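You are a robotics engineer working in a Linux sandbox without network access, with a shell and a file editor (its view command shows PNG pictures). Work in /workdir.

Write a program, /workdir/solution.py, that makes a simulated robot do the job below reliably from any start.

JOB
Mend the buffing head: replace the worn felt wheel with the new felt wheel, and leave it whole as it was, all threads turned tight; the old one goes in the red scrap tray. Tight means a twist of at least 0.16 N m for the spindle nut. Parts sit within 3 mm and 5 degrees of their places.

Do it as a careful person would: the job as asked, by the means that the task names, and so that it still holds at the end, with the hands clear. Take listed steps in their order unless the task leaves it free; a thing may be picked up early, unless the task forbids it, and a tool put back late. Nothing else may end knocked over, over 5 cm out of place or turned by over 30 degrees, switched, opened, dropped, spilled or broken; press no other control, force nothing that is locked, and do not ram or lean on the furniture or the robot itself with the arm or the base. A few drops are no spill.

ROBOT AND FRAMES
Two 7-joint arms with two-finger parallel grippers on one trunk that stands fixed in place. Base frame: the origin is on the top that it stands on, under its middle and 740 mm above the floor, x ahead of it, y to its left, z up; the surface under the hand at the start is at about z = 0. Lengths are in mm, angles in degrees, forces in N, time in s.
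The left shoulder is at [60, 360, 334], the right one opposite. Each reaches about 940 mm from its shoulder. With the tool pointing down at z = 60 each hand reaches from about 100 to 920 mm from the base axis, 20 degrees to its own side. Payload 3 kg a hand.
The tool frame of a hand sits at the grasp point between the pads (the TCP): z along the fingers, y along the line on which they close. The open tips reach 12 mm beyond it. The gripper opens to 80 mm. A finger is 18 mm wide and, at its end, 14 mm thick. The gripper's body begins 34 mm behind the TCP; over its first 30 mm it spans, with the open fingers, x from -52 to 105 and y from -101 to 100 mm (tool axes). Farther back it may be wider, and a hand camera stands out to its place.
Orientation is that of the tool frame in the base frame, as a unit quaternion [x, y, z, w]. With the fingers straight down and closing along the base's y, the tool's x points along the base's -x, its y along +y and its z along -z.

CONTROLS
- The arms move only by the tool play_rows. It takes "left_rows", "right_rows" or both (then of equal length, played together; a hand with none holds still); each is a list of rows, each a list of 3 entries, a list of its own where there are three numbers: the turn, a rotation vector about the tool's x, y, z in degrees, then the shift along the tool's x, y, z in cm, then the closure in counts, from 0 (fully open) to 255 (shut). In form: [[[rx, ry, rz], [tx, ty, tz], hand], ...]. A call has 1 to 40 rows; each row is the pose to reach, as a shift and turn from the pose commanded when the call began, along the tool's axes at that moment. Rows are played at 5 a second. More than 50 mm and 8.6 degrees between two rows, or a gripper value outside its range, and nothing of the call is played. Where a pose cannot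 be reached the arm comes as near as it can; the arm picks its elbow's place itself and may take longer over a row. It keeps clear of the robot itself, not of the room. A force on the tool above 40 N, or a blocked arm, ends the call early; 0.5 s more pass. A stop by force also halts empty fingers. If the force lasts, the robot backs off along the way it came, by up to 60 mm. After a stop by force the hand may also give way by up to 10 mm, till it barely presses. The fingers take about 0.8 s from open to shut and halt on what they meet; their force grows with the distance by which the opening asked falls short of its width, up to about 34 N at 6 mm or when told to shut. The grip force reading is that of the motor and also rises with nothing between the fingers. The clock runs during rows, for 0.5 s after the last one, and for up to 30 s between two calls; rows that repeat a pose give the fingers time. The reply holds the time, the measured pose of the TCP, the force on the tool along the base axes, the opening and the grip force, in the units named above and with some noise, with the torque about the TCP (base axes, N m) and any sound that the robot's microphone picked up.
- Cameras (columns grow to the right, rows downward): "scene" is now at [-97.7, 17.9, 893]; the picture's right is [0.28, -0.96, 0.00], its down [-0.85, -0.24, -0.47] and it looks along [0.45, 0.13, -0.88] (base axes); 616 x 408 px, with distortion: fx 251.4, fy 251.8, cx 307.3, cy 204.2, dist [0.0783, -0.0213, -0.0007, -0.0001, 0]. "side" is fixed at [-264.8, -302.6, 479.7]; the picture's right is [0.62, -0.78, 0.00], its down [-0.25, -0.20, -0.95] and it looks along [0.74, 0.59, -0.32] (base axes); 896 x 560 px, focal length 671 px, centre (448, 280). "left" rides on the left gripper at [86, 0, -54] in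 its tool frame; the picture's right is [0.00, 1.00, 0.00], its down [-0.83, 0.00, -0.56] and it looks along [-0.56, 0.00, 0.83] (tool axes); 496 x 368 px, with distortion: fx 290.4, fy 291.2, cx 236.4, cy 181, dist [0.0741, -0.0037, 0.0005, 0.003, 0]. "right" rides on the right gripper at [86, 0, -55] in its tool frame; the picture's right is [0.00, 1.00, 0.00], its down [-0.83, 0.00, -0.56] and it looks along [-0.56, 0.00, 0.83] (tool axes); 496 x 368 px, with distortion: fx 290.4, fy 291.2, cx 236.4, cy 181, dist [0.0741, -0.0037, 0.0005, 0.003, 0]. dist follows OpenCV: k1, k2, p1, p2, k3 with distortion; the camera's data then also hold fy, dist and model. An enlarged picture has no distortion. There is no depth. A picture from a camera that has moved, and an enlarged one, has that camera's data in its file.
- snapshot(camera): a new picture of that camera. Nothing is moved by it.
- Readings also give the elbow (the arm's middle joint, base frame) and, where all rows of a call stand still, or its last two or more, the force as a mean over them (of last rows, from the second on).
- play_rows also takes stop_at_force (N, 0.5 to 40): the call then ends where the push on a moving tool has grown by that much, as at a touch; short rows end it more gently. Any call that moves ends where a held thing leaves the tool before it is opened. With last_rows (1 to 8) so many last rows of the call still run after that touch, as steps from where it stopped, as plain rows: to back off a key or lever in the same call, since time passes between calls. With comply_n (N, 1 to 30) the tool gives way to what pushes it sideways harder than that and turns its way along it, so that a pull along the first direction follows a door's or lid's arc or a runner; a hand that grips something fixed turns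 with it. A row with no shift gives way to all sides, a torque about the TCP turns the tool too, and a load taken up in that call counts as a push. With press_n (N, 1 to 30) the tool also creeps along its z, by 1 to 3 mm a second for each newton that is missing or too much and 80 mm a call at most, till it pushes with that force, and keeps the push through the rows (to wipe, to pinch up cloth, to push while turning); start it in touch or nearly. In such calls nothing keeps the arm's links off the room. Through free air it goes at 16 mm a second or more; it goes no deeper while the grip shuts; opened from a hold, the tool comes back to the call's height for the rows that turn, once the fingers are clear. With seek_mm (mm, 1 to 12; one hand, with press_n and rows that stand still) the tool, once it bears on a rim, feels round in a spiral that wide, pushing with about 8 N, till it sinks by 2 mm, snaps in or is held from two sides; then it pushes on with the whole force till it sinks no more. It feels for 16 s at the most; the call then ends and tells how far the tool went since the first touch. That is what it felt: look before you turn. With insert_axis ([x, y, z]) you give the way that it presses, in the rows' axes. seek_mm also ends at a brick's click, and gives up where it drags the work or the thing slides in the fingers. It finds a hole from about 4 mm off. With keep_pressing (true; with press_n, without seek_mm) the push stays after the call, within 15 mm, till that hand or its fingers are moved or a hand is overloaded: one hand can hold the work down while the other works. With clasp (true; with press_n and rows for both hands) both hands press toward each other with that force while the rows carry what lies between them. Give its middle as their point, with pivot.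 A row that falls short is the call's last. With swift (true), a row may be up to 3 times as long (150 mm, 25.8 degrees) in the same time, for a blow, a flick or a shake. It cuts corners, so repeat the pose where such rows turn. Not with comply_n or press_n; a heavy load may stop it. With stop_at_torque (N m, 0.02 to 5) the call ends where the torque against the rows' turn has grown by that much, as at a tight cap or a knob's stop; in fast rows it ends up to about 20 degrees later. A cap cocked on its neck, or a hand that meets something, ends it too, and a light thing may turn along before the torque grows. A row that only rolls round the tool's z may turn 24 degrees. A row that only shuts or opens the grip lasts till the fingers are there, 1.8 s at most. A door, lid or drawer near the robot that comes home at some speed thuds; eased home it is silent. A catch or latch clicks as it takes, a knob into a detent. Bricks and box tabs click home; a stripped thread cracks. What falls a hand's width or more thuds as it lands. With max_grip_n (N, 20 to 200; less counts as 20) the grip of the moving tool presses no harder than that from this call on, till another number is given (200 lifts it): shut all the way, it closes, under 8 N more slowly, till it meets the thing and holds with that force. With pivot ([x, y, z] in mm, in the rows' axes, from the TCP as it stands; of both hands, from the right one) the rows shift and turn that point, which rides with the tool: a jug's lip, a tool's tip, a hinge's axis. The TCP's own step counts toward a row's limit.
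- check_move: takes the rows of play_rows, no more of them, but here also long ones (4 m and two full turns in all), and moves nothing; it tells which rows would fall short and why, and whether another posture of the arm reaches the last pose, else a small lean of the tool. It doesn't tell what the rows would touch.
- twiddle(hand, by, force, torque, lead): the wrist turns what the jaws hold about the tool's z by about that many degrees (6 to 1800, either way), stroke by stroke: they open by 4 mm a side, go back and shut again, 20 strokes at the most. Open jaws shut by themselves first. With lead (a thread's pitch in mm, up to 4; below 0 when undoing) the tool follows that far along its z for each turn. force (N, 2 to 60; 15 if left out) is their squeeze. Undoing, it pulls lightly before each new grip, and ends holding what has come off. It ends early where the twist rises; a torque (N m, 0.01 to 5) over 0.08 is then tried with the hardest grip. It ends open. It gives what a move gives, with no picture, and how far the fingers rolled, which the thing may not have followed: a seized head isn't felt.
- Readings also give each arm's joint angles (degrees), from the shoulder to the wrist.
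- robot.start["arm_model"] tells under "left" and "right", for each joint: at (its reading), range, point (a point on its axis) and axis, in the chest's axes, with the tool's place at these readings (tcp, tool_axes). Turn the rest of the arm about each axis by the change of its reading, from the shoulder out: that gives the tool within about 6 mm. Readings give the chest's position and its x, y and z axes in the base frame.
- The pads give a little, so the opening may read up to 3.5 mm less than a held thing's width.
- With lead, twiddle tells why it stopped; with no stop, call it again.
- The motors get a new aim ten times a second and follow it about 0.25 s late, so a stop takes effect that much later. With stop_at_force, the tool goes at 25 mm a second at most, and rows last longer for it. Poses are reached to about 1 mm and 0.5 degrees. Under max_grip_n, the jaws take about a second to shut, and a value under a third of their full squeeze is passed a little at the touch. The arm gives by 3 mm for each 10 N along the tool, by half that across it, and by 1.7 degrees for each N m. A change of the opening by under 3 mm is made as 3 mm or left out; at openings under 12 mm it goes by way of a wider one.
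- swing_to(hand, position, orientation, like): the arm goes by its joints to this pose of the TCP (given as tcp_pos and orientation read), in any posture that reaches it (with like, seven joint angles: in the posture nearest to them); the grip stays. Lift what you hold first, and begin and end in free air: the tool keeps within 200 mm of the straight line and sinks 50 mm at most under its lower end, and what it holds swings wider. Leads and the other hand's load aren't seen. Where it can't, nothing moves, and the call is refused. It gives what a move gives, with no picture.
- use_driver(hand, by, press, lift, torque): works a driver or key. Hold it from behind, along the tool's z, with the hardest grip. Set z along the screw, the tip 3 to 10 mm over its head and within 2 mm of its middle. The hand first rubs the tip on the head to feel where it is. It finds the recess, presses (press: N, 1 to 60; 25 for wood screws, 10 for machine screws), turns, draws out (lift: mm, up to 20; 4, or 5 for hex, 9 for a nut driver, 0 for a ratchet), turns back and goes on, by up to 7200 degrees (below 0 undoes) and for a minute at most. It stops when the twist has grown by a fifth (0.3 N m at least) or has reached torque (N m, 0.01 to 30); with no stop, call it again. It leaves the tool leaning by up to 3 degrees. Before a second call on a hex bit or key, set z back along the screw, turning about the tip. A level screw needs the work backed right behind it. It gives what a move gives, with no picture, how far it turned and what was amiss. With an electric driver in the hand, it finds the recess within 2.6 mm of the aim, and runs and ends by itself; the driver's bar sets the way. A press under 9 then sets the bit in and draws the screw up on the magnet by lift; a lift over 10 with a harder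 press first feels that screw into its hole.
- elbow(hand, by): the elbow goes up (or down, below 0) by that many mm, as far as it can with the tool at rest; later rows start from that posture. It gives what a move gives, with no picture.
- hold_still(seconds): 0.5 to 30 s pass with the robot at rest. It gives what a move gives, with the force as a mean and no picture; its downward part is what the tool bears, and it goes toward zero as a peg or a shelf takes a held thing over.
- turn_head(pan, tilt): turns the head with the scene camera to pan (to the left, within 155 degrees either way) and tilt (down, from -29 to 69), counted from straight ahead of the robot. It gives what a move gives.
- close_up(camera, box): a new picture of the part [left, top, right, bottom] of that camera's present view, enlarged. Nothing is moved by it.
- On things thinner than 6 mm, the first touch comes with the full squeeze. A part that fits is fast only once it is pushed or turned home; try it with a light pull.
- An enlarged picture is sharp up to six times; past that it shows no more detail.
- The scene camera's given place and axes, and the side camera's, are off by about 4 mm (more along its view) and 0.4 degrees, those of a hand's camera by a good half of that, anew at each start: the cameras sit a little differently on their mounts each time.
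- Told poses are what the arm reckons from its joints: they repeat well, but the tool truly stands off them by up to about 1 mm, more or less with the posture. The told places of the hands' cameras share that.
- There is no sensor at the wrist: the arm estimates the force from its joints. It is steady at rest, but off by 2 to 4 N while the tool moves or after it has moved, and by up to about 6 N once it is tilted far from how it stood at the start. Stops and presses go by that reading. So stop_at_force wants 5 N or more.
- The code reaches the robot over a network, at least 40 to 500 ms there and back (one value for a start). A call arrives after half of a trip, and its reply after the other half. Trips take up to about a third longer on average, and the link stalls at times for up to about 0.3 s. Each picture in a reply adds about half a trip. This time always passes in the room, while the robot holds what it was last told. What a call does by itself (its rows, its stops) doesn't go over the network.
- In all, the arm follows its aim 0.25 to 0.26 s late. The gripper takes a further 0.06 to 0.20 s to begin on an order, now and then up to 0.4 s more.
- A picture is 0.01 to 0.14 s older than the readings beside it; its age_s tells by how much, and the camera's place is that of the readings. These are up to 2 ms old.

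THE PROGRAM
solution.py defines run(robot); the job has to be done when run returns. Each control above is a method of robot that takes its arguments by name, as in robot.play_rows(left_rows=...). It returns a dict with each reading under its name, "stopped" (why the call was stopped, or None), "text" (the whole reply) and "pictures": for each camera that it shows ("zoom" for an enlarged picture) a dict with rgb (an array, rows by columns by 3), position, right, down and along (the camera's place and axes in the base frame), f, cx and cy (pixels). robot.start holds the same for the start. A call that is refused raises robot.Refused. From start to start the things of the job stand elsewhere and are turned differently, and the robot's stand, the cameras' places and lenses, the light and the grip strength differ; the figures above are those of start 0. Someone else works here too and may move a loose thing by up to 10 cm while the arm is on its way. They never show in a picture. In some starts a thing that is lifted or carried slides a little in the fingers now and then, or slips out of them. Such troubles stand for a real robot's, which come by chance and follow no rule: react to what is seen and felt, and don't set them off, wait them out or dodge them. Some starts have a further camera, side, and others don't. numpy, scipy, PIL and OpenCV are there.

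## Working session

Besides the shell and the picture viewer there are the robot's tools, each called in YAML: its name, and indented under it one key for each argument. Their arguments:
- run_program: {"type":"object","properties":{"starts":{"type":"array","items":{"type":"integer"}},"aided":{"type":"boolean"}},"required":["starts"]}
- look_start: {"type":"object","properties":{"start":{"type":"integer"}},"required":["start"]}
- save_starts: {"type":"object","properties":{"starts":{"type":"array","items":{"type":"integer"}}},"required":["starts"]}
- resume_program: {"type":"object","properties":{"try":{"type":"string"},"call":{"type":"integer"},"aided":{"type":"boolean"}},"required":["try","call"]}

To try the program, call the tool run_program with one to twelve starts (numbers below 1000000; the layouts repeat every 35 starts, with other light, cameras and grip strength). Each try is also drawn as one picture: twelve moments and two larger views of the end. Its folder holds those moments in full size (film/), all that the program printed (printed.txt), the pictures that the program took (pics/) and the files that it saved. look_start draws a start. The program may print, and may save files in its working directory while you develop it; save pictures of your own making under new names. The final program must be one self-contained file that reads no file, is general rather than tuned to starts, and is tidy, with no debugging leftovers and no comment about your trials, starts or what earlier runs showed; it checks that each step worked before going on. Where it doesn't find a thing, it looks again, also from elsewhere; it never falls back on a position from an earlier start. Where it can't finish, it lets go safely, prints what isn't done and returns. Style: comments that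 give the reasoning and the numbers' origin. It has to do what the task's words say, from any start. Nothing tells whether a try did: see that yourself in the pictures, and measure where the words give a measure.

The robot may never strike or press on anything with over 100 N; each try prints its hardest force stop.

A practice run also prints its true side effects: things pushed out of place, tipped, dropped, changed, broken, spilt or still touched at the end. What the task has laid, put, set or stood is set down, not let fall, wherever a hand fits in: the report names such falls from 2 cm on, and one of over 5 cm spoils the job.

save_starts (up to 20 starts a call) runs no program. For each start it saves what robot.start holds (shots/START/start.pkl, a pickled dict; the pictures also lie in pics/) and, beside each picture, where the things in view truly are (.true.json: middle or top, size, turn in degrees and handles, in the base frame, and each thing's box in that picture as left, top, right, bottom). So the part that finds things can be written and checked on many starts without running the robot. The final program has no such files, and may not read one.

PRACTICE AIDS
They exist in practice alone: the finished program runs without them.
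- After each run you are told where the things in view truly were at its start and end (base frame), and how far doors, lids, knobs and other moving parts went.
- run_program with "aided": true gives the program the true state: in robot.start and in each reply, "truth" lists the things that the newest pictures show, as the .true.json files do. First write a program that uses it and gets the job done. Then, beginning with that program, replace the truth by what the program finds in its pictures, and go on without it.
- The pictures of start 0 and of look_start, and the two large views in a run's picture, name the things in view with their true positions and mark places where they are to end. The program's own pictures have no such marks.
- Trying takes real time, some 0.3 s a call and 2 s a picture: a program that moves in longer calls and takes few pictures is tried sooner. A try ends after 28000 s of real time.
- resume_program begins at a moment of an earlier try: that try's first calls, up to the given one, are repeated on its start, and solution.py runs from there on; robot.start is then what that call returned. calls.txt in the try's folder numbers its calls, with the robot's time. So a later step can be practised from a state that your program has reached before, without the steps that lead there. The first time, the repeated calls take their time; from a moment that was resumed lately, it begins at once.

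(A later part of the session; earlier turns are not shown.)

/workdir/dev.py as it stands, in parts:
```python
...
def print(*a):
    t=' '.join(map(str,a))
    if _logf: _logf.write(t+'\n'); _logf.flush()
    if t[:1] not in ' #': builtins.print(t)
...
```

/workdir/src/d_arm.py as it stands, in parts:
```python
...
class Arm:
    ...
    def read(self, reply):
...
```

```bash
cd /workdir && grep -n -A16 ' drag ' runs/033_start70180/log.txt | cut -c1-200 | sed -n 1,130p
```

```text
196:#151 t=464 drag ['collar', [1.0, [414.0, 316.0, 12.0], [-0.7, 0.7, 0.0], np.True_]]
197-   #152 choose ['left', -20.0, 0] -> [[414.0, 316.0, 24.0], -82.1]
198-   #154   l move [413.8, 317.0, 215.0] -> err [-0.1, 0.5, -0.6] yaw -82.3 lean -20.1 F [-0.1, -0.3, -0.2] w 0.0  [15, -24, -15, 164, 22, 39, -99]
199-   #155   l move [413.8, 317.0, 100.4] -> err [0.4, 0.1, 0.3] yaw -82.2 lean -20.2 F [-1.3, 0.3, 0.5] w 0.0  
200-      #156 STOP stopped in row 18 (left hand): the force on the tool changed by as much as was asked; the commanded pose now lies on the row's line, as far along as t
201-   #156   l move [413.8, 317.0, 31.4] -> err [-0.7, 0.1, 6.6] yaw -82.1 lean -20.0 F [0.0, 0.6, 0.2] w 0.0 SHORT 
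202-   #157   l move [413.1, 317.1, 36.0] -> err [0.2, -0.1, 1.9] yaw -82.1 lean -20.0 F [-0.8, 0.0, 5.9] w 0.0  [27, 15, -17, 154, 80, 24, -150]
203-   #158   l move [385.0, 345.3, 37.9] -> err [0.5, 0.0, -1.9] yaw -82.1 lean -20.0 F [1.5, 0.1, -1.1] w 0.0  
204-   #159   l move [385.5, 345.3, 215.0] -> err [-1.2, 0.3, 0.1] yaw -82.1 lean -20.0 F [-0.7, 0.2, -1.1] w 0.0  
205-#160 t=490 search ['collar']
206-   #161 look: tray [[336.2, 412.1], 111.04] {'nut': [230.5, 158.5, 0.0], 'flange': [299.7, 38.7, 0.0], 'mop': [220.9, 100.4, 0.0], 'worn': [346.1, 415.0, 4.0], 'collar': None}
207-   #161 STRAY collar 0.84 at [295.4, 47.0, 12.9] axis [-0.3, -0.4, 0.9] free False | truth ([414.0, 317.0, 12.0], 90)
208-#161 t=490 look_from ['right', [334.4, 47.0]]
209-   #162   l move [390.1, 490.1, 400.0] -> err [0.4, -0.3, 0.9] yaw 0.0 lean -0.0 F [0.6, -0.8, 0.0] w 80.0  [-28, -37, 5, 143, 3, 74, -25]
210-      #163 TEXT right hand out of reach, approached as far as the arm can: row 1
211-   #164   r move [334.4, 47.0, 330.0] -> err [0.1, 0.8, -1.1] yaw -0.1 lean 35.2 F [-0.8, 1.1, -2.2] w 80.0  [17, 6, 30, 113, 22, 88, 42]
212-   #165 look: tray [[336.2, 412.1], 111.04] {'nut': [227.0, 152.0, 0.0], 'flange': [299.1, 34.0, 0.0], 'mop': [219.0, 96.5, 0.0], 'worn': [346.1, 415.0, 4.0], 'collar': None}
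--
230:#172 t=514 drag ['collar', [0.98, [416.0, 317.0, 12.0], [-0.7, 0.7, 0.0], np.True_]]
231-   #173 choose ['left', 20, 0] -> [[416.0, 317.0, 24.0], 23.1]
232-   #175   l move [417.0, 317.4, 215.0] -> err [0.8, 0.7, 0.4] yaw 23.3 lean 19.9 F [1.5, -0.1, -0.3] w 0.0  [-22, -13, 24, 148, 15, 63, 16]
233-   #176   l move [417.0, 317.4, 100.4] -> err [0.2, -0.6, -0.6] yaw 23.1 lean 19.7 F [0.2, 1.2, 0.5] w 0.0  
234-      #177 STOP stopped in row 18 (left hand): the force on the tool changed by as much as was asked; the commanded pose now lies on the row's line, as far along as t
235-   #177   l move [417.0, 317.4, 31.4] -> err [0.0, 0.4, 6.5] yaw 23.1 lean 19.7 F [-0.3, -1.7, 0.3] w 0.0 SHORT 
236-   #178   l move [417.0, 317.8, 35.9] -> err [0.4, -0.4, 2.0] yaw 23.0 lean 19.5 F [-0.3, 0.2, 5.4] w 0.0  [-22, 18, 23, 150, 2, 31, 23]
237-   #179   l move [445.7, 289.1, 37.9] -> err [-1.3, -0.1, -2.5] yaw 23.1 lean 19.7 F [-0.5, 1.8, -1.3] w 0.0  
238-   #180   l move [444.4, 289.0, 215.0] -> err [0.8, -0.4, 0.5] yaw 23.2 lean 19.8 F [2.4, 0.6, 0.6] w 0.0  
239-#181 t=539 search ['collar']
240-   #182 look: tray [[335.9, 411.9], 110.85] {'nut': [230.5, 155.5, 0.0], 'flange': [300.8, 34.4, 0.0], 'mop': [221.4, 97.2, 0.0], 'worn': [345.8, 415.9, 4.0], 'collar': [416.0, 316.0, 0.0]}
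241-   #182 STRAY collar 0.91 at [415.7, 317.4, 12.0] axis [-0.7, 0.7, 0.0] free True | truth ([414.0, 317.0, 12.0], 90)
242-#182 t=539 look_from ['left', [455.0, 316.0]]
243-   #183   l move [455.0, 316.0, 330.0] -> err [-0.2, 0.7, -0.3] yaw 0.2 lean 34.6 F [1.1, 0.1, -0.2] w 80.0  [-20, -4, 24, 121, 4, 97, 3]
244-   #184 look: tray [[336.2, 411.7], 111.25] {'nut': [230.6, 154.8, 0.0], 'flange': [301.2, 34.2, 0.0], 'mop': [221.7, 97.6, 0.0], 'worn': [346.2, 415.0, 4.0], 'collar': [416.0, 315.0, 0.0]}
245-   #185 STRAY collar 1.00 at [416.0, 316.0, 12.0] axis [-0.7, 0.7, 0.0] free True | truth ([414.0, 317.0, 12.0], 90)
246-#185 t=543 regrip ['collar', [1.0, [416.0, 316.0, 12.0], [-0.7, 0.7, 0.0], np.True_]]
--
253:#185 t=543 drag ['collar', [1.0, [416.0, 316.0, 12.0], [-0.7, 0.7, 0.0], np.True_]]
254-   #186 choose ['left', -20.0, 0] -> [[416.0, 316.0, 24.0], -82.06]
255-   #188   l move [415.9, 317.0, 215.0] -> err [-0.7, -0.1, -0.6] yaw -82.4 lean -20.0 F [0.4, 0.4, 0.4] w 0.0  [5, -23, -4, 163, 29, 40, -104]
256-   #189   l move [415.9, 317.0, 100.4] -> err [-0.2, -0.1, 0.3] yaw -82.3 lean -20.0 F [-2.3, -0.6, 1.6] w 0.0  
257-      #190 STOP stopped in row 18 (left hand): the force on the tool changed by as much as was asked; the commanded pose now lies on the row's line, as far along as t
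258-   #190   l move [415.9, 317.0, 31.4] -> err [-0.3, -0.2, 6.6] yaw -82.3 lean -19.9 F [-1.5, -0.1, 1.4] w 0.0 SHORT 
259-   #191   l move [415.6, 316.8, 36.0] -> err [0.2, -0.1, 1.9] yaw -82.3 lean -20.0 F [-2.1, -0.6, 7.5] w 0.0  [12, 15, -3, 154, 77, 20, -148]
260-   #192   l move [387.5, 345.0, 37.9] -> err [0.5, -0.4, -2.4] yaw -82.2 lean -20.0 F [0.1, -1.3, 0.4] w 0.0  
261-   #193   l move [388.0, 344.6, 215.0] -> err [-0.4, 0.8, 0.0] yaw -82.2 lean -19.9 F [0.1, 0.0, -0.8] w 0.0  
262-#194 t=570 search ['collar']
263-   #195 look: tray [[336.2, 411.7], 111.25] {'nut': [230.2, 158.8, 0.0], 'flange': [300.7, 37.6, 0.0], 'mop': [220.0, 101.1, 0.0], 'worn': [346.2, 415.0, 4.0], 'collar': None}
264-   #195 STRAY collar 0.85 at [294.4, 47.0, 12.9] axis [-0.3, -0.4, 0.9] free False | truth ([415.0, 316.0, 12.0], 90)
265-#195 t=570 look_from ['right', [333.4, 47.0]]
266-   #196   l move [390.1, 490.1, 400.0] -> err [0.8, 0.0, 0.4] yaw 0.1 lean 0.1 F [0.4, -0.1, -0.1] w 79.6  [-36, -38, 12, 143, 8, 74, -29]
267-   #197   r move [333.4, 47.0, 330.0] -> err [-0.2, 0.4, -1.2] yaw 0.1 lean 35.0 F [-0.8, -0.5, -0.6] w 80.0  [16, 6, 31, 113, 22, 88, 42]
268-   #198 look: tray [[336.2, 411.7], 111.25] {'nut': [227.0, 152.0, 0.0], 'flange': [299.0, 34.5, 0.0], 'mop': [219.1, 96.6, 0.0], 'worn': [346.2, 415.0, 4.0], 'collar': None}
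269-   #199 STRAY collar 0.53 at [308.2, 41.9, 12.0] axis [0.7, 0.7, 0.0] free False | truth ([415.0, 316.0, 12.0], 90)
--
286:#205 t=592 drag ['collar', [1.0, [416.7, 315.3, 12.0], [-0.7, 0.7, 0.0], np.True_]]
287-   #206 choose ['left', -20.0, 0] -> [[416.7, 315.3, 24.0], -82.15]
288-   #208   l move [416.5, 316.4, 215.0] -> err [0.5, 0.5, 0.5] yaw -82.0 lean -20.3 F [0.6, 0.0, 0.7] w 0.0  [-3, -23, 5, 162, 33, 42, -106]
289-   #209   l move [416.5, 316.4, 100.4] -> err [-0.0, 0.2, 0.0] yaw -82.0 lean -20.1 F [0.2, 0.6, 0.7] w 0.0  
290-      #210 STOP stopped in row 18 (left hand): the force on the tool changed by as much as was asked; the commanded pose now lies on the row's line, as far along as t
291-   #210   l move [416.5, 316.4, 31.4] -> err [-0.1, 0.5, 6.7] yaw -81.9 lean -20.0 F [-0.8, -0.2, 0.8] w 0.0 SHORT 
292-   #211   l move [416.4, 316.9, 36.1] -> err [0.2, 0.0, 1.9] yaw -81.9 lean -20.0 F [-1.6, -0.7, 6.4] w 0.0  [3, 15, 6, 155, 75, 18, -147]
293-   #212   l move [388.3, 345.2, 38.0] -> err [-0.1, -0.6, -2.3] yaw -81.8 lean -20.1 F [0.7, -0.2, -0.4] w 0.0  
294-   #213   l move [388.2, 344.6, 215.0] -> err [1.1, 0.0, 0.4] yaw -81.8 lean -20.1 F [0.5, -0.6, -1.9] w 0.0  
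295-#214 t=621 search ['collar']
296-   #215 look: tray [[335.8, 412.1], 111.37] {'nut': [230.6, 159.3, 0.0], 'flange': [300.8, 34.5, 0.0], 'mop': [220.7, 101.7, 0.0], 'worn': [345.9, 415.0, 4.0], 'collar': None}
297-   #215 STRAY collar 0.84 at [295.9, 49.0, 12.9] axis [0.3, -0.4, 0.9] free False | truth ([416.0, 315.0, 12.0], 90)
298-#215 t=621 look_from ['right', [334.9, 49.0]]
299-   #216   l move [390.1, 490.1, 400.0] -> err [0.7, -0.6, -0.4] yaw -0.1 lean -0.2 F [-0.3, -1.9, -1.7] w 79.6  [-44, -39, 18, 143, 12, 75, -33]
300-   #217   r move [334.9, 49.0, 330.0] -> err [-0.2, 0.1, -2.2] yaw 0.1 lean 35.2 F [0.5, 0.7, -0.5] w 80.0  [16, 6, 31, 112, 22, 88, 42]
301-   #218 look: tray [[335.8, 412.1], 111.37] {'nut': [227.3, 151.3, 0.0], 'flange': [298.2, 33.8, 0.0], 'mop': [218.8, 96.2, 0.0], 'worn': [345.9, 415.0, 4.0], 'collar': None}
302-   #219 STRAY collar 0.54 at [302.6, 45.3, 12.0] axis [0.3, 1.0, 0.0] free False | truth ([416.0, 315.0, 12.0], 90)
--
319:#225 t=643 drag ['collar', [1.0, [417.3, 314.7, 12.0], [-0.7, 0.7, 0.0], np.True_]]
320-   #226 choose ['left', -20.0, 0] -> [[417.3, 314.7, 24.0], -82.25]
321-   #228   l move [417.2, 315.7, 215.0] -> err [0.2, 0.4, 0.6] yaw -82.3 lean -20.1 F [-2.3, 0.4, -1.1] w 0.0  [-11, -23, 13, 162, 37, 44, -109]
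322-   #229   l move [417.2, 315.7, 100.4] -> err [-0.4, 0.3, -0.5] yaw -82.4 lean -20.0 F [1.0, -0.2, -0.6] w 0.0  
323-      #230 STOP stopped in row 18 (left hand): the force on the tool changed by as much as was asked; the commanded pose now lies on the row's line, as far along as t
324-   #230   l move [417.2, 315.7, 31.4] -> err [-0.0, 0.8, 6.7] yaw -82.3 lean -20.0 F [-0.2, -0.1, 0.5] w 0.0 SHORT 
325-   #231   l move [417.2, 316.5, 36.1] -> err [-0.2, 0.0, 1.9] yaw -82.2 lean -19.8 F [1.0, 0.0, 5.0] w 0.0  [-6, 15, 15, 155, 72, 16, -146]
326-   #232   l move [388.7, 344.8, 38.0] -> err [-0.0, -1.0, -2.0] yaw -82.3 lean -19.8 F [-0.7, 0.5, -1.1] w 0.0  
327-   #233   l move [388.7, 343.8, 215.0] -> err [0.3, -0.2, 0.3] yaw -82.1 lean -19.7 F [1.1, -0.2, -0.3] w 0.0  
328-#234 t=671 search ['collar']
329-   #235 look: tray [[335.9, 411.8], 111.25] {'nut': [230.4, 159.2, 0.0], 'flange': [300.9, 34.3, 0.0], 'mop': [220.0, 101.0, 0.0], 'worn': [346.1, 415.2, 4.0], 'collar': None}
330-   #235 STRAY collar 0.83 at [295.9, 49.1, 12.9] axis [0.3, -0.4, 0.9] free False | truth ([416.0, 315.0, 12.0], 90)
331-#235 t=671 look_from ['right', [334.9, 49.1]]
332-   #236   l move [390.1, 490.1, 400.0] -> err [-1.3, -0.1, 0.2] yaw -0.0 lean -0.5 F [1.4, -0.1, 0.4] w 80.0  [-50, -41, 23, 143, 16, 76, -36]
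333-   #237   r move [334.9, 49.1, 330.0] -> err [0.4, -1.1, -1.9] yaw 0.2 lean 35.0 F [-0.1, 0.8, -1.7] w 80.0  [16, 6, 31, 113, 22, 87, 42]
334-   #238 look: tray [[335.9, 411.8], 111.25] {'nut': [227.0, 152.5, 0.0], 'flange': [298.2, 34.8, 0.0], 'mop': [218.4, 96.9, 0.0], 'worn': [346.1, 415.2, 4.0], 'collar': None}
335-   #239 STRAY collar 0.54 at [301.6, 45.6, 12.0] axis [0.3, 1.0, 0.0] free False | truth ([416.0, 315.0, 12.0], 90)
--
353:#246 t=695 drag ['collar', [1.0, [418.0, 314.0, 12.0], [-0.7, 0.7, 0.0], np.True_]]
354-   #246 choose ['left', 20, 0] -> None
355-   #246 choose ['right', 20, 0] -> None
356-   #247 choose ['left', -20.0, 0] -> [[418.0, 314.0, 24.0], -82.34]
357-   #249   l move [417.9, 315.1, 215.0] -> err [-0.6, 0.0, -0.4] yaw -82.6 lean -19.9 F [-0.8, 0.7, -0.1] w 0.0  [-10, -23, 12, 162, 36, 44, -109]
358-   #250   l move [417.9, 315.1, 100.4] -> err [0.1, 0.4, 0.3] yaw -82.5 lean -19.9 F [-0.2, -1.0, 0.4] w 0.0  
359-      #251 STOP stopped in row 18 (left hand): the force on the tool changed by as much as was asked; the commanded pose now lies on the row's line, as far along as t
360-   #251   l move [417.9, 315.1, 31.4] -> err [0.6, 0.4, 6.6] yaw -82.4 lean -19.7 F [0.1, 1.0, 0.6] w 0.0 SHORT 
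361-   #252   l move [418.5, 315.5, 36.0] -> err [0.1, 0.0, 1.9] yaw -82.4 lean -19.7 F [-0.7, 0.0, 6.9] w 0.0  [-5, 15, 14, 155, 72, 16, -145]
362-   #253   l move [390.3, 343.8, 37.9] -> err [-0.1, -0.1, -2.1] yaw -82.4 lean -19.8 F [-1.3, -1.6, 0.1] w 0.0  
363-   #254   l move [390.2, 343.7, 215.0] -> err [0.1, -1.0, 0.0] yaw -82.4 lean -19.8 F [0.9, -1.0, -0.1] w 0.0  
364-#255 t=723 search ['collar']
365-   #256 look: tray [[335.9, 411.9], 111.04] {'nut': [230.0, 159.0, 0.0], 'flange': [300.8, 34.1, 0.0], 'mop': [220.0, 100.5, 0.0], 'worn': [346.3, 415.1, 4.0], 'collar': [420.0, 314.0, 0.0]}
366-   #256 STRAY collar 0.81 at [293.9, 47.2, 12.9] axis [-0.3, -0.4, 0.9] free False | truth ([417.0, 314.0, 12.0], 90)
367-#256 t=723 look_from ['left', [459.0, 314.0]]
368-   #257   l move [459.0, 314.0, 330.0] -> err [0.1, -0.4, 0.1] yaw 0.2 lean 34.8 F [1.7, 1.8, 0.1] w 80.0  [-45, -4, 49, 120, 5, 98, 3]
369-   #258 look: tray [[335.9, 412.0], 111.25] {'nut': [230.7, 155.3, 0.0], 'flange': [300.9, 34.3, 0.0], 'mop': [221.5, 98.8, 0.0], 'worn': [346.2, 415.2, 4.0], 'collar': [418.5, 312.5, 0.0]}
--
391:#263 t=736 drag ['collar', [1.0, [419.0, 313.0, 12.0], [-0.7, 0.7, 0.0], np.True_]]
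392-   #263 choose ['left', 20, 0] -> None
393-   #264 choose ['left', -20.0, 0] -> [[419.0, 313.0, 24.0], -82.47]
394-   #266   l move [418.9, 314.1, 215.0] -> err [0.4, -0.5, 0.4] yaw -82.9 lean -19.9 F [0.3, -0.8, -0.1] w 0.0  [-13, -23, 15, 161, 38, 44, -110]
395-   #267   l move [418.9, 314.1, 100.4] -> err [-0.6, -0.2, -0.4] yaw -82.8 lean -20.1 F [-0.5, -0.7, 0.1] w 0.0  
396-      #268 STOP stopped in row 18 (left hand): the force on the tool changed by as much as was asked; the commanded pose now lies on the row's line, as far along as t
397-   #268   l move [418.9, 314.1, 31.4] -> err [-0.1, 0.3, 6.8] yaw -82.8 lean -20.0 F [0.3, 0.6, 3.1] w 0.0 SHORT 
398-   #269   l move [418.8, 314.4, 36.2] -> err [0.0, 0.0, 1.8] yaw -82.8 lean -20.0 F [1.5, 1.2, 7.6] w 0.0  [-9, 15, 17, 155, 71, 16, -144]
399-   #270   l move [390.5, 342.7, 38.0] -> err [-0.3, -0.6, -2.3] yaw -82.8 lean -20.1 F [0.4, -1.0, 0.2] w 0.0  
400-   #271   l move [390.2, 342.1, 215.0] -> err [1.0, 0.0, 0.0] yaw -82.8 lean -20.1 F [-1.5, 0.3, 0.2] w 0.0  
401-#272 t=764 search ['collar']
402-   #273 look: tray [[336.0, 411.9], 110.92] {'nut': [230.5, 159.3, 0.0], 'flange': [301.1, 34.4, 0.0], 'mop': [220.7, 101.7, 0.0], 'worn': [346.5, 415.0, 4.0], 'collar': None}
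403-   #273 STRAY collar 0.80 at [418.1, 314.3, 12.0] axis [0.7, 0.7, 0.0] free True | truth ([418.0, 313.0, 12.0], 90)
404-#273 t=764 look_from ['left', [457.1, 314.3]]
405-   #274   l move [457.1, 314.3, 330.0] -> err [-1.1, 0.9, 0.6] yaw 0.4 lean 34.7 F [2.0, 0.4, -1.8] w 80.0  [-50, -6, 54, 121, 6, 98, 2]
406-   #275 look: tray [[336.0, 412.0], 110.85] {'nut': [230.4, 155.2, 0.0], 'flange': [300.8, 34.5, 0.0], 'mop': [221.4, 98.6, 0.0], 'worn': [345.8, 415.0, 4.0], 'collar': None}
407-   #276 STRAY collar 1.00 at [419.4, 312.7, 12.0] axis [-0.7, 0.7, 0.0] free True | truth ([418.0, 313.0, 12.0], 90)
--
415:#276 t=770 drag ['collar', [1.0, [419.4, 312.7, 12.0], [-0.7, 0.7, 0.0], np.True_]]
416-   #276 choose ['left', 20, 0] -> None
417-   #277 choose ['left', -20.0, 0] -> [[419.4, 312.7, 24.0], -82.52]
418-   #279   l move [419.2, 313.7, 215.0] -> err [-0.3, -1.1, 0.0] yaw -82.5 lean -20.4 F [0.8, 0.3, -0.1] w 0.0  [-16, -23, 18, 161, 40, 45, -111]
```

```bash
cd /workdir && cat > t35.py <<'E'
import glob,re
for f in sorted(glob.glob('runs/*/log.txt')):
    L=open(f).read().split('\n')
    for i,l in enumerate(L):
        if re.match(r'#\d+ t=\d+ drag ',l):
            before=[x for x in L[max(0,i-40):i] if 'STRAY' in x][-1:]
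            after=[x for x in L[i:i+80] if 'STRAY' in x and 'truth (' in x][:1]
            ch=[x for x in L[i:i+60] if 'choose' in x and 'None' not in x][:1]
            moved=any(' move ' in x for x in L[i:i+40][:next((k for k,x in enumerate(L[i+1:i+40],1) if x.startswith('#')),39)])
            if not moved: continue
            print(f[5:-8],l.split('drag')[1][:70],'|',before[0].split('truth')[-1] if before else '', '->',after[0].split('truth')[-1] if after else '', ch[0].split('choose')[1][:22] if ch else '')
E
python t35.py | cut -c1-230
```

```text
019_start247  ['nut', [319.0, 148.5, 14.4]] |  ([319.0, 149.0, 16.0], 0) ->  ([312.0, 133.0, 13.0], 24)  ['left', 55, 0] -> [[
019_start247  ['nut', [312.0, 131.0, 7.5]] |  ([312.0, 133.0, 13.0], 24) ->  ([307.0, 129.0, 12.0], 18)  ['left', 20, 0] -> [[
019_start247  ['nut', [305.0, 126.7, 7.5]] |  ([307.0, 129.0, 12.0], 18) ->  ([302.0, 127.0, 12.0], 17)  ['left', 20, 0] -> [[
019_start247  ['nut', [302.0, 124.0, 7.5]] |  ([302.0, 127.0, 12.0], 17) ->  ([301.0, 125.0, 12.0], 16)  ['left', 20, 0] -> [[
019_start247  ['nut', [301.0, 122.7, 7.5]] |  ([301.0, 125.0, 12.0], 16) ->  ([299.0, 118.0, 8.0], 0)  ['left', 20, 0] -> [[
019_start247  ['collar', [394.0, 99.0, 12.0], [-1.0, 0.3, 0.0]] |  ([394.0, 99.0, 12.0], 90) ->  ([415.0, 95.0, 8.0], 0)  ['left', 20, 0] -> [[
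019_start536  ['flange', [437.9, 114.2, 4.8]] |  ([438.0, 115.0, 5.0], 0) ->  ([457.0, 83.0, 5.0], 0)  ['left', 20, 0] -> [[
019_start536  ['nut', [274.8, 177.2, 7.5]] |  ([277.0, 177.0, 8.0], 0) ->  ([243.0, 157.0, 8.0], 0)  ['left', 20, 0] -> [[
019_start572  ['nut', [297.0, -171.0, 15.8], [1.0, 0.0, 0.0]] |  ([297.0, -169.0, 15.0], 90) ->  ([276.0, -164.0, 8.0], 180)  ['left', 55, 0] -> [[
019_start572  ['flange', [339.5, 127.8, 4.8]] |  ([339.0, 128.0, 9.0], 15) ->  ([334.0, 120.0, 5.0], 0)  ['left', 20, 0] -> [[
019_start572  ['flange', [334.2, 118.6, 4.8]] |  ([334.0, 120.0, 5.0], 0) ->  ([315.0, 85.0, 5.0], 0)  ['left', 20, 0] -> [[
019_start572  ['nut', [276.0, -165.9, 7.5]] |  ([276.0, -164.0, 8.0], 180) ->   ['left', 40, 0] -> [[
019_start608  ['collar', [306.4, 158.6, 8.0]] |  ([306.0, 158.0, 16.0], 0) ->  ([281.0, 143.0, 8.0], 0)  ['left', 40, 0] -> [[
019_start608  ['collar', [281.0, 144.0, 12.9]] |  ([281.0, 143.0, 8.0], 0) ->  ([248.0, 122.0, 8.0], 0)  ['left', 20, 0] -> [[
019_start644  ['new', [319.5, 115.3, 10.0]] |  ([322.0, 116.0, 14.0], 9) ->  ([317.0, 114.0, 14.0], 9)  ['left', 20, 0] -> [[
019_start644  ['new', [315.0, 113.6, 10.0]] |  ([317.0, 114.0, 14.0], 9) ->  ([314.0, 112.0, 10.0], 0)  ['left', 20, 0] -> [[
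019_start644  ['new', [312.4, 112.4, 10.0]] |  ([314.0, 112.0, 10.0], 0) ->  ([299.0, 83.0, 10.0], 0)  ['left', 20, 0] -> [[
019_start644  ['new', [320.1, 121.4, 10.0]] |  ([321.0, 122.0, 15.0], 10) ->  ([311.0, 111.0, 10.0], 0)  ['left', 20, 0] -> [[
019_start644  ['new', [308.8, 111.4, 10.0]] |  ([311.0, 111.0, 10.0], 0) ->  ([310.0, 109.0, 10.0], 0)  ['left', 20, 0] -> [[
019_start716  ['mop', [419.9, 77.5, 9.0]] |  ([420.0, 78.0, 14.0], 169) ->  ([439.0, 44.0, 14.0], 169)  ['left', 40, 0] -> [[
019_start716  ['mop', [440.3, 44.1, 9.0]] |  ([439.0, 44.0, 14.0], 169) ->  ([457.0, 13.0, 14.0], 169)  ['right', 0, 0] -> [[
019_start716  ['mop', [458.6, 13.7, 22.2]] |  ([457.0, 13.0, 14.0], 169) ->  ([491.0, -7.0, 14.0], 170)  ['left', 0, 0] -> [[4
019_start716  ['mop', [492.2, -5.7, 22.2]] |  ([491.0, -7.0, 14.0], 170) ->  ([525.0, -25.0, 14.0], 170)  ['left', 20, 0] -> [[
019_start716  ['mop', [525.1, -25.1, 9.0]] |  ([525.0, -25.0, 14.0], 170) ->   ['left', 20, 0] -> [[
019_start716  ['new', [342.0, 117.8, 10.0]] |   ->   ['left', 20, 0] -> [[
019_start716  ['new', [334.2, 111.4, 10.0]] |   ->   ['left', 20, 0] -> [[
019_start789  ['worn', [399.0, 306.8, 10.0]] |  ([400.0, 305.0, 14.0], 9) ->  ([401.0, 308.0, 10.0], 0)  ['left', 20, 0] -> [[
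019_start789  ['worn', [400.0, 308.8, 10.0]] |  ([401.0, 308.0, 10.0], 0) ->  ([410.0, 323.0, 10.0], 0)  ['left', 20, 0] -> [[
019_start789  ['worn', [409.0, 324.1, 10.0]] |  ([410.0, 323.0, 10.0], 0) ->  
019_start825  ['new', [302.0, 147.9, 10.0]] |  ([301.0, 148.0, 18.0], 180) ->  ([271.0, 133.0, 14.0], 171)  ['left', 40, 0] -> [[
019_start864  ['collar', [414.4, 153.0, 8.0]] |  ([414.0, 153.0, 16.0], 0) ->  
019_start900  ['collar', [418.9, 143.0, 8.0]] |  ([417.0, 142.0, 16.0], 0) ->  ([416.0, 127.0, 8.0], 0)  ['left', 20, 0] -> [[
019_start900  ['collar', [418.2, 127.8, 8.0]] |  ([416.0, 127.0, 8.0], 0) ->  ([417.0, 117.0, 8.0], 0)  ['left', 20, 0] -> [[
019_start900  ['collar', [416.3, 116.8, 8.0]] |  ([417.0, 117.0, 8.0], 0) ->  ([399.0, 84.0, 8.0], 0)  ['left', 20, 0] -> [[
019_start936  ['new', [355.0, 120.6, 10.0]] |  ([352.0, 122.0, 15.0], 10) ->  ([354.0, 116.0, 14.0], 9)  ['left', 40, 0] -> [[
019_start936  ['new', [353.0, 113.9, 10.0]] |  ([354.0, 116.0, 14.0], 9) ->  ([351.0, 112.0, 10.0], 0)  ['left', 20, 0] -> [[
019_start936  ['new', [349.8, 111.4, 10.0]] |  ([351.0, 112.0, 10.0], 0) ->  ([351.0, 110.0, 10.0], 0)  ['left', 20, 0] -> [[
019_start936  ['new', [350.6, 109.6, 10.0]] |  ([351.0, 110.0, 10.0], 0) ->  ([351.0, 74.0, 10.0], 0)  ['left', 20, 0] -> [[
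019_start936  ['collar', [419.0, 123.0, 8.0]] |  ([417.0, 123.0, 8.0], 0) ->  
020_start1408  ['new', [0.88, [353.3, 104.8, 22.7], [0.3, -0.4, 0.9], np.False_]] |  ([355.0, 105.0, 16.0], 12) ->  ([375.0, 71.0, 15.0], 12)  ['left', 20, 0] -> [[
020_start1413  ['collar', [1.02, [336.0, 122.0, 8.0], [0.0, 0.0, 1.0], np.True_]] |  ([337.0, 123.0, 8.0], 0) ->  ([317.0, 89.0, 8.0], 0)  ['left', 20, 0] -> [[
020_start1413  ['flange', [1.02, [431.0, 112.5, 4.8], [0.0, 0.0, 1.0], np.True_]] |  ([431.0, 113.0, 5.0], 0) ->  ([450.0, 80.0, 5.0], 0)  ['left', 20, 0] -> [[
020_start1417  ['mop', [0.83, [281.9, 175.9, 22.2], [-0.5, 0.0, 0.9], np.False_]] |  ([284.0, 175.0, 23.0], 13) ->  ([255.0, 160.0, 19.0], 23)  ['left', 40, 0] -> [[
020_start1417  ['collar', [0.82, [217.1, 135.3, 12.0], [0.9, 0.5, 0.0], np.False_]] |  ([219.0, 135.0, 12.0], 90) ->  ([193.0, 121.0, 12.0], 90)  ['left', 55, 0] -> [[
020_start1417  ['collar', [0.92, [191.5, 119.0, 12.0], [0.9, 0.5, 0.0], np.True_]] |  ([193.0, 121.0, 12.0], 90) ->  
020_start1421  ['new', [1.01, [368.8, 166.4, 10.0], [0.0, 0.0, 1.0], np.False_]] |  ([369.0, 167.0, 14.0], 9) ->  ([366.0, 162.0, 10.0], 0)  ['left', 20, 0] -> [[
020_start1421  ['new', [1.0, [365.5, 162.6, 10.0], [0.0, 0.0, 1.0], np.False_]] |  ([366.0, 162.0, 10.0], 0) ->  ([363.0, 156.0, 10.0], 0)  ['left', 20, 0] -> [[
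020_start1421  ['mop', [0.98, [408.5, 173.6, 9.0], [0.0, 0.0, 1.0], np.False_]] |  ([409.0, 173.0, 14.0], 11) ->  
020_start1425  ['worn', [1.02, [396.7, 327.6, 10.0], [0.0, 0.0, 1.0], np.True_]] |  ([396.0, 327.0, 10.0], 0) ->  
020_start644  ['new', [1.01, [349.3, 124.6, 10.0], [0.0, 0.0, 1.0], np.False_]] |  ([350.0, 125.0, 15.0], 11) ->  ([347.0, 113.0, 14.0], 9)  ['right', 20, 0] -> [
020_start644  ['new', [1.02, [345.4, 113.6, 10.0], [0.0, 0.0, 1.0], np.False_]] |  ([347.0, 113.0, 14.0], 9) ->  ([343.0, 112.0, 10.0], 0)  ['left', 20, 0] -> [[
020_start644  ['new', [1.02, [340.7, 112.7, 10.0], [0.0, 0.0, 1.0], np.False_]] |  ([343.0, 112.0, 10.0], 0) ->  ([333.0, 106.0, 10.0], 0)  ['left', 20, 0] -> [[
020_start716  ['new', [0.88, [342.8, 132.3, 22.7], [-0.3, -0.4, 0.9], np.False_]] |  ([343.0, 132.0, 24.0], 13) ->  ([320.0, 114.0, 20.0], 24)  ['left', 40, 0] -> [[
020_start716  ['new', [0.86, [319.6, 114.3, 22.7], [-0.2, 0.4, 0.9], np.False_]] |  ([320.0, 114.0, 20.0], 24) ->  ([298.0, 79.0, 19.0], 20)  ['left', 20, 0] -> [[
031_start70056  ['mop', [1.01, [383.7, 167.0, 9.0], [0.0, 0.0, 1.0], np.False_]] |  ([384.0, 168.0, 14.0], 9) ->  ([384.0, 164.0, 13.0], 9)  ['left', 20, 0] -> [[
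031_start70056  ['mop', [1.0, [383.4, 163.1, 22.2], [0.5, 0.0, 0.9], np.False_]] |  ([384.0, 164.0, 13.0], 9) ->  ([378.0, 161.0, 9.0], 0)  ['left', 20, 0] -> [[
031_start70056  ['mop', [1.0, [378.5, 161.0, 9.0], [0.0, 0.0, 1.0], np.False_]] |  ([378.0, 161.0, 9.0], 0) ->  ([349.0, 143.0, 9.0], 0)  ['left', 20, 0] -> [[
031_start70056  ['worn', [0.93, [391.5, 344.2, 10.0], [0.0, 0.0, 1.0], np.False_]] |  ([392.0, 344.0, 15.0], 11) ->  
031_start70073  ['new', [0.93, [340.0, 120.0, 22.7], [0.3, 0.4, 0.9], np.False_]] |  ([341.0, 120.0, 15.0], 10) ->  ([333.0, 111.0, 10.0], 0)  ['left', 20, 0] -> [[
031_start70073  ['collar', [1.02, [433.0, 115.6, 8.0], [0.0, 0.0, 1.0], np.True_]] |  ([435.0, 115.0, 8.0], 0) ->  ([435.0, 91.0, 8.0], 0)  ['left', 0, 0] -> [[4
031_start70079  ['worn', [0.96, [401.1, 297.9, 22.7], [0.3, -0.4, 0.9], np.False_]] |  ([401.0, 296.0, 15.0], 11) ->  ([376.0, 308.0, 10.0], 0)  ['left', 20, 0] -> [[
031_start70079  ['worn', [1.0, [375.4, 308.6, 10.0], [0.0, 0.0, 1.0], np.False_]] |  ([376.0, 308.0, 10.0], 0) ->  ([343.0, 327.0, 10.0], 0)  ['left', 20, 0] -> [[
031_start70122  ['mop', [0.91, [336.5, 179.6, 22.2], [0.3, 0.4, 0.9], np.False_]] |  ([337.0, 178.0, 21.0], 28) ->  ([349.0, 164.0, 19.0], 21)  ['left', 20, 0] -> [[
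031_start70122  ['mop', [0.93, [359.1, 164.2, 22.2], [0.3, 0.4, 0.9], np.False_]] |  ([358.0, 163.0, 18.0], 20) ->  ([370.0, 147.0, 9.0], 0)  ['left', 20, 0] -> [[
031_start70122  ['flange', [1.02, [332.1, 190.1, 4.8], [0.0, 0.0, 1.0], np.False_]] |  ([332.0, 190.0, 12.0], 22) ->  ([306.0, 173.0, 9.0], 13)  ['left', 40, 0] -> [[
031_start70122  ['flange', [1.01, [305.7, 173.7, 4.8], [0.0, 0.0, 1.0], np.False_]] |  ([306.0, 173.0, 9.0], 13) ->  ([289.0, 136.0, 5.0], 0)  ['left', 20, 0] -> [[
031_start70157  ['collar', [0.88, [221.6, 181.0, 8.0], [0.0, 0.0, 1.0], np.False_]] |  ([221.0, 183.0, 13.0], 149) ->  ([220.0, 178.0, 12.0], 158)  ['left', 40, 0] -> [[
031_start70157  ['collar', [0.87, [219.0, 178.7, 8.0], [0.0, 0.0, 1.0], np.False_]] |  ([220.0, 178.0, 12.0], 158) ->  ([221.0, 176.0, 8.0], 180)  ['right', -20.0, 0] -
031_start70157  ['collar', [1.01, [221.6, 178.7, 8.0], [0.0, 0.0, 1.0], np.False_]] |  ([221.0, 176.0, 8.0], 180) ->  ([240.0, 142.0, 8.0], 180)  ['left', 40, 0] -> [[
031_start70157  ['collar', [0.8, [242.0, 144.1, 8.0], [0.0, 0.0, 1.0], np.True_]] |  ([240.0, 142.0, 8.0], 180) ->  ([222.0, 108.0, 8.0], 180)  ['left', 20, 0] -> [[
033_start70079  ['worn', [0.96, [405.4, 301.9, 22.7], [-0.2, 0.4, 0.9], np.False_]] |  ([405.0, 302.0, 14.0], 10) ->  ([371.0, 323.0, 10.0], 0)  ['left', 20, 0] -> [[
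033_start70106  ['nut', [0.86, [305.7, 178.3, 7.5], [0.0, 0.0, 1.0], np.False_]] |  ([303.0, 177.0, 16.0], 0) ->  ([285.0, 168.0, 12.0], 20)  ['right', -20.0, 0] -
033_start70106  ['nut', [1.01, [285.0, 168.0, 7.5], [0.0, 0.0, 1.0], np.False_]] |  ([285.0, 168.0, 12.0], 20) ->  ([282.0, 167.0, 12.0], 17)  ['left', 20, 0] -> [[
033_start70106  ['nut', [1.01, [282.1, 167.6, 7.5], [0.0, 0.0, 1.0], np.False_]] |  ([282.0, 167.0, 12.0], 17) ->  ([276.0, 167.0, 8.0], 0)  ['left', 20, 0] -> [[
033_start70106  ['nut', [1.02, [277.9, 166.7, 7.5], [0.0, 0.0, 1.0], np.True_]] |  ([276.0, 167.0, 8.0], 0) ->  ([242.0, 146.0, 8.0], 0)  ['left', 20, 0] -> [[
033_start70143  ['nut', [1.0, [390.0, 95.4, 15.8], [1.0, 0.0, 0.0], np.True_]] |  ([391.0, 96.0, 16.0], 90) ->  ([393.0, 96.0, 16.0], 90)  ['left', 20, 0] -> [[
033_start70143  ['nut', [1.0, [390.8, 95.6, 15.8], [1.0, 0.0, 0.0], np.True_]] |  ([393.0, 96.0, 16.0], 90) ->  ([395.0, 96.0, 16.0], 90)  ['left', 20, 0] -> [[
033_start70143  ['nut', [0.97, [394.0, 94.5, 15.8], [1.0, 0.0, 0.0], np.True_]] |  ([395.0, 96.0, 16.0], 90) ->  ([382.0, 96.0, 8.0], 0)  ['left', 20, 0] -> [[
033_start70143  ['collar', [1.02, [434.0, 121.0, 8.0], [0.0, 0.0, 1.0], np.True_]] |   ->   ['right', 0, 0] -> [[
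033_start70143  ['collar', [1.02, [433.1, 104.8, 8.0], [0.0, 0.0, 1.0], np.True_]] |   ->   ['right', -20.0, 0] -
033_start70157  ['new', [1.02, [274.5, 121.4, 10.0], [0.0, 0.0, 1.0], np.True_]] |  ([275.0, 121.0, 10.0], 0) ->  ([266.0, 116.0, 10.0], 0)  ['left', 20, 0] -> [[
033_start70157  ['collar', [1.01, [226.7, 165.0, 8.0], [0.0, 0.0, 1.0], np.True_]] |  ([227.0, 163.0, 8.0], 0) ->  ([226.0, 125.0, 8.0], 0)  ['right', 20, 0] -> [
033_start70180  ['collar', [1.0, [414.0, 316.0, 12.0], [-0.7, 0.7, 0.0], np.True_]] |  ([412.0, 317.0, 12.0], 90) ->  ([414.0, 317.0, 12.0], 90)  ['left', -20.0, 0] ->
033_start70180  ['collar', [0.98, [416.0, 317.0, 12.0], [-0.7, 0.7, 0.0], np.True_]] |  ([414.0, 317.0, 12.0], 90) ->  ([414.0, 317.0, 12.0], 90)  ['left', 20, 0] -> [[
033_start70180  ['collar', [1.0, [416.0, 316.0, 12.0], [-0.7, 0.7, 0.0], np.True_]] |  ([414.0, 317.0, 12.0], 90) ->  ([415.0, 316.0, 12.0], 90)  ['left', -20.0, 0] ->
033_start70180  ['collar', [1.0, [416.7, 315.3, 12.0], [-0.7, 0.7, 0.0], np.True_]] |  ([415.0, 316.0, 12.0], 90) ->  ([416.0, 315.0, 12.0], 90)  ['left', -20.0, 0] ->
033_start70180  ['collar', [1.0, [417.3, 314.7, 12.0], [-0.7, 0.7, 0.0], np.True_]] |  ([416.0, 315.0, 12.0], 90) ->  ([416.0, 315.0, 12.0], 90)  ['left', -20.0, 0] ->
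033_start70180  ['collar', [1.0, [418.0, 314.0, 12.0], [-0.7, 0.7, 0.0], np.True_]] |  ([416.0, 315.0, 12.0], 90) ->  ([417.0, 314.0, 12.0], 90)  ['left', -20.0, 0] ->
033_start70180  ['collar', [1.0, [419.0, 313.0, 12.0], [-0.7, 0.7, 0.0], np.True_]] |  ([417.0, 314.0, 12.0], 90) ->  ([418.0, 313.0, 12.0], 90)  ['left', -20.0, 0] ->
033_start70180  ['collar', [1.0, [419.4, 312.7, 12.0], [-0.7, 0.7, 0.0], np.True_]] |  ([418.0, 313.0, 12.0], 90) ->  ([418.0, 312.0, 12.0], 90)  ['left', -20.0, 0] ->
033_start70180  ['collar', [1.0, [420.0, 312.0, 12.0], [-0.7, 0.7, 0.0], np.True_]] |  ([418.0, 312.0, 12.0], 90) ->  ([409.0, 319.0, 12.0], 90)  ['left', -20.0, 0] ->
033_start70180  ['collar', [0.99, [411.0, 319.0, 12.0], [-0.9, 0.5, 0.0], np.True_]] |  ([409.0, 319.0, 12.0], 90) ->  ([411.0, 318.0, 12.0], 90)  ['left', -20.0, 0] ->
033_start70180  ['collar', [0.94, [413.0, 317.0, 12.0], [-0.9, 0.5, 0.0], np.True_]] |  ([411.0, 318.0, 12.0], 90) ->  ([412.0, 318.0, 12.0], 90)  ['left', -20.0, 0] ->
033_start70180  ['collar', [0.92, [414.1, 318.0, 12.0], [-0.9, 0.5, 0.0], np.True_]] |  ([412.0, 318.0, 12.0], 90) ->  ([412.0, 317.0, 12.0], 90)  ['left', -20.0, 0] ->
033_start70180  ['collar', [0.99, [414.0, 317.0, 12.0], [-0.9, 0.5, 0.0], np.True_]] |  ([412.0, 317.0, 12.0], 90) ->  ([414.0, 316.0, 12.0], 90)  ['left', -20.0, 0] ->
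033_start70180  ['collar', [0.98, [415.3, 316.7, 12.0], [-0.9, 0.5, 0.0], np.True_]] |  ([414.0, 316.0, 12.0], 90) ->  ([409.0, 318.0, 12.0], 90)  ['left', -20.0, 0] ->
033_start70180  ['collar', [0.96, [411.0, 318.0, 12.0], [-0.9, 0.5, 0.0], np.True_]] |  ([409.0, 318.0, 12.0], 90) ->  ([411.0, 317.0, 12.0], 90)  ['left', -20.0, 0] ->
033_start70180  ['collar', [0.9, [412.0, 316.0, 12.0], [-0.9, 0.5, 0.0], np.True_]] |  ([411.0, 317.0, 12.0], 90) ->  ([410.0, 317.0, 12.0], 90)  ['left', -20.0, 0] ->
033_start70180  ['collar', [0.94, [412.0, 317.0, 12.0], [-0.9, 0.5, 0.0], np.True_]] |  ([410.0, 317.0, 12.0], 90) ->  ([408.0, 315.0, 12.0], 90)  ['left', -20.0, 0] ->
033_start70180  ['collar', [0.93, [410.0, 314.0, 12.0], [-0.9, 0.5, 0.0], np.True_]] |  ([408.0, 315.0, 12.0], 90) ->  ([391.0, 321.0, 12.0], 90)  ['left', -20.0, 0] ->
033_start70180  ['collar', [0.98, [392.0, 321.0, 12.0], [-1.0, 0.3, 0.0], np.True_]] |  ([391.0, 321.0, 12.0], 90) ->  ([391.0, 321.0, 12.0], 90)  ['left', -20.0, 0] ->
033_start70180  ['collar', [0.98, [392.0, 321.0, 12.0], [-1.0, 0.3, 0.0], np.True_]] |  ([391.0, 321.0, 12.0], 90) ->  ([389.0, 322.0, 12.0], 90)  ['left', 20, 0] -> [[
033_start70180  ['collar', [0.97, [390.0, 322.0, 12.0], [1.0, 0.0, 0.0], np.True_]] |  ([388.0, 321.0, 12.0], 90) ->  ([387.0, 322.0, 12.0], 90)  ['left', 20, 0] -> [[
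033_start70180  ['collar', [0.96, [388.0, 322.0, 12.0], [1.0, 0.0, 0.0], np.True_]] |  ([387.0, 322.0, 12.0], 90) ->  ([386.0, 322.0, 12.0], 90)  ['left', 20, 0] -> [[
033_start70180  ['collar', [0.91, [388.0, 323.0, 12.0], [-1.0, 0.3, 0.0], np.True_]] |  ([386.0, 322.0, 12.0], 90) ->  ([385.0, 322.0, 12.0], 90)  ['left', 20, 0] -> [[
033_start70180  ['collar', [0.97, [386.7, 322.7, 12.0], [-1.0, 0.3, 0.0], np.True_]] |  ([385.0, 322.0, 12.0], 90) ->  ([385.0, 322.0, 12.0], 90)  ['left', 20, 0] -> [[
033_start70180  ['collar', [0.96, [386.0, 322.0, 12.0], [-1.0, 0.3, 0.0], np.True_]] |  ([385.0, 322.0, 12.0], 90) ->  ([384.0, 322.0, 12.0], 90)  ['left', 20, 0] -> [[
033_start70180  ['collar', [0.98, [385.0, 322.0, 12.0], [1.0, 0.0, 0.0], np.True_]] |  ([384.0, 322.0, 12.0], 90) ->  ([344.0, 322.0, 12.0], 90)  ['left', -20.0, 0] ->
033_start70180  ['collar', [0.88, [346.0, 322.0, 12.0], [-1.0, 0.3, 0.0], np.True_]] |  ([344.0, 322.0, 12.0], 90) ->  ([345.0, 321.0, 12.0], 90)  ['left', 20, 0] -> [[
033_start70180  ['collar', [0.9, [347.0, 322.0, 12.0], [1.0, 0.0, 0.0], np.True_]] |  ([345.0, 321.0, 12.0], 90) ->  ([345.0, 321.0, 12.0], 90)  ['left', 20, 0] -> [[
033_start70180  ['collar', [0.9, [348.0, 322.0, 12.0], [-1.0, 0.3, 0.0], np.True_]] |  ([345.0, 321.0, 12.0], 90) ->  ([345.0, 321.0, 12.0], 90)  ['left', 20, 0] -> [[
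033_start70180  ['collar', [0.9, [347.0, 322.0, 12.0], [1.0, 0.0, 0.0], np.True_]] |  ([345.0, 321.0, 12.0], 90) ->  ([345.0, 321.0, 12.0], 90)  ['left', 20, 0] -> [[
033_start70180  ['collar', [0.91, [346.7, 321.3, 12.0], [1.0, 0.0, 0.0], np.True_]] |  ([345.0, 321.0, 12.0], 90) ->  ([345.0, 321.0, 12.0], 90)  ['left', 20, 0] -> [[
033_start70180  ['collar', [0.89, [346.0, 321.0, 12.0], [-1.0, 0.3, 0.0], np.True_]] |  ([345.0, 321.0, 12.0], 90) ->  ([364.0, 318.0, 12.0], 90)  ['right', 20, 0] -> [
033_start70192  ['nut', [1.02, [342.0, 165.6, 7.5], [0.0, 0.0, 1.0], np.True_]] |  ([341.0, 166.0, 8.0], 0) ->  ([321.0, 131.0, 8.0], 0)  ['left', 20, 0] -> [[
033_start70298  ['collar', [0.96, [299.0, 130.0, 12.0], [0.3, 1.0, 0.0], np.False_]] |  ([298.0, 130.0, 12.0], 90) ->  ([296.0, 113.0, 8.0], 180)  ['left', 20, 0] -> [[
033_start70298  ['collar', [1.02, [293.4, 112.0, 8.0], [0.0, 0.0, 1.0], np.True_]] |  ([296.0, 113.0, 8.0], 180) ->  ([262.0, 93.0, 8.0], 180)  ['left', 20, 0] -> [[
033_start70298  ['flange', [1.02, [336.2, 110.1, 4.8], [0.0, 0.0, 1.0], np.True_]] |  ([339.0, 112.0, 5.0], 0) ->  ([305.0, 92.0, 5.0], 0)  ['left', 20, 0] -> [[
```

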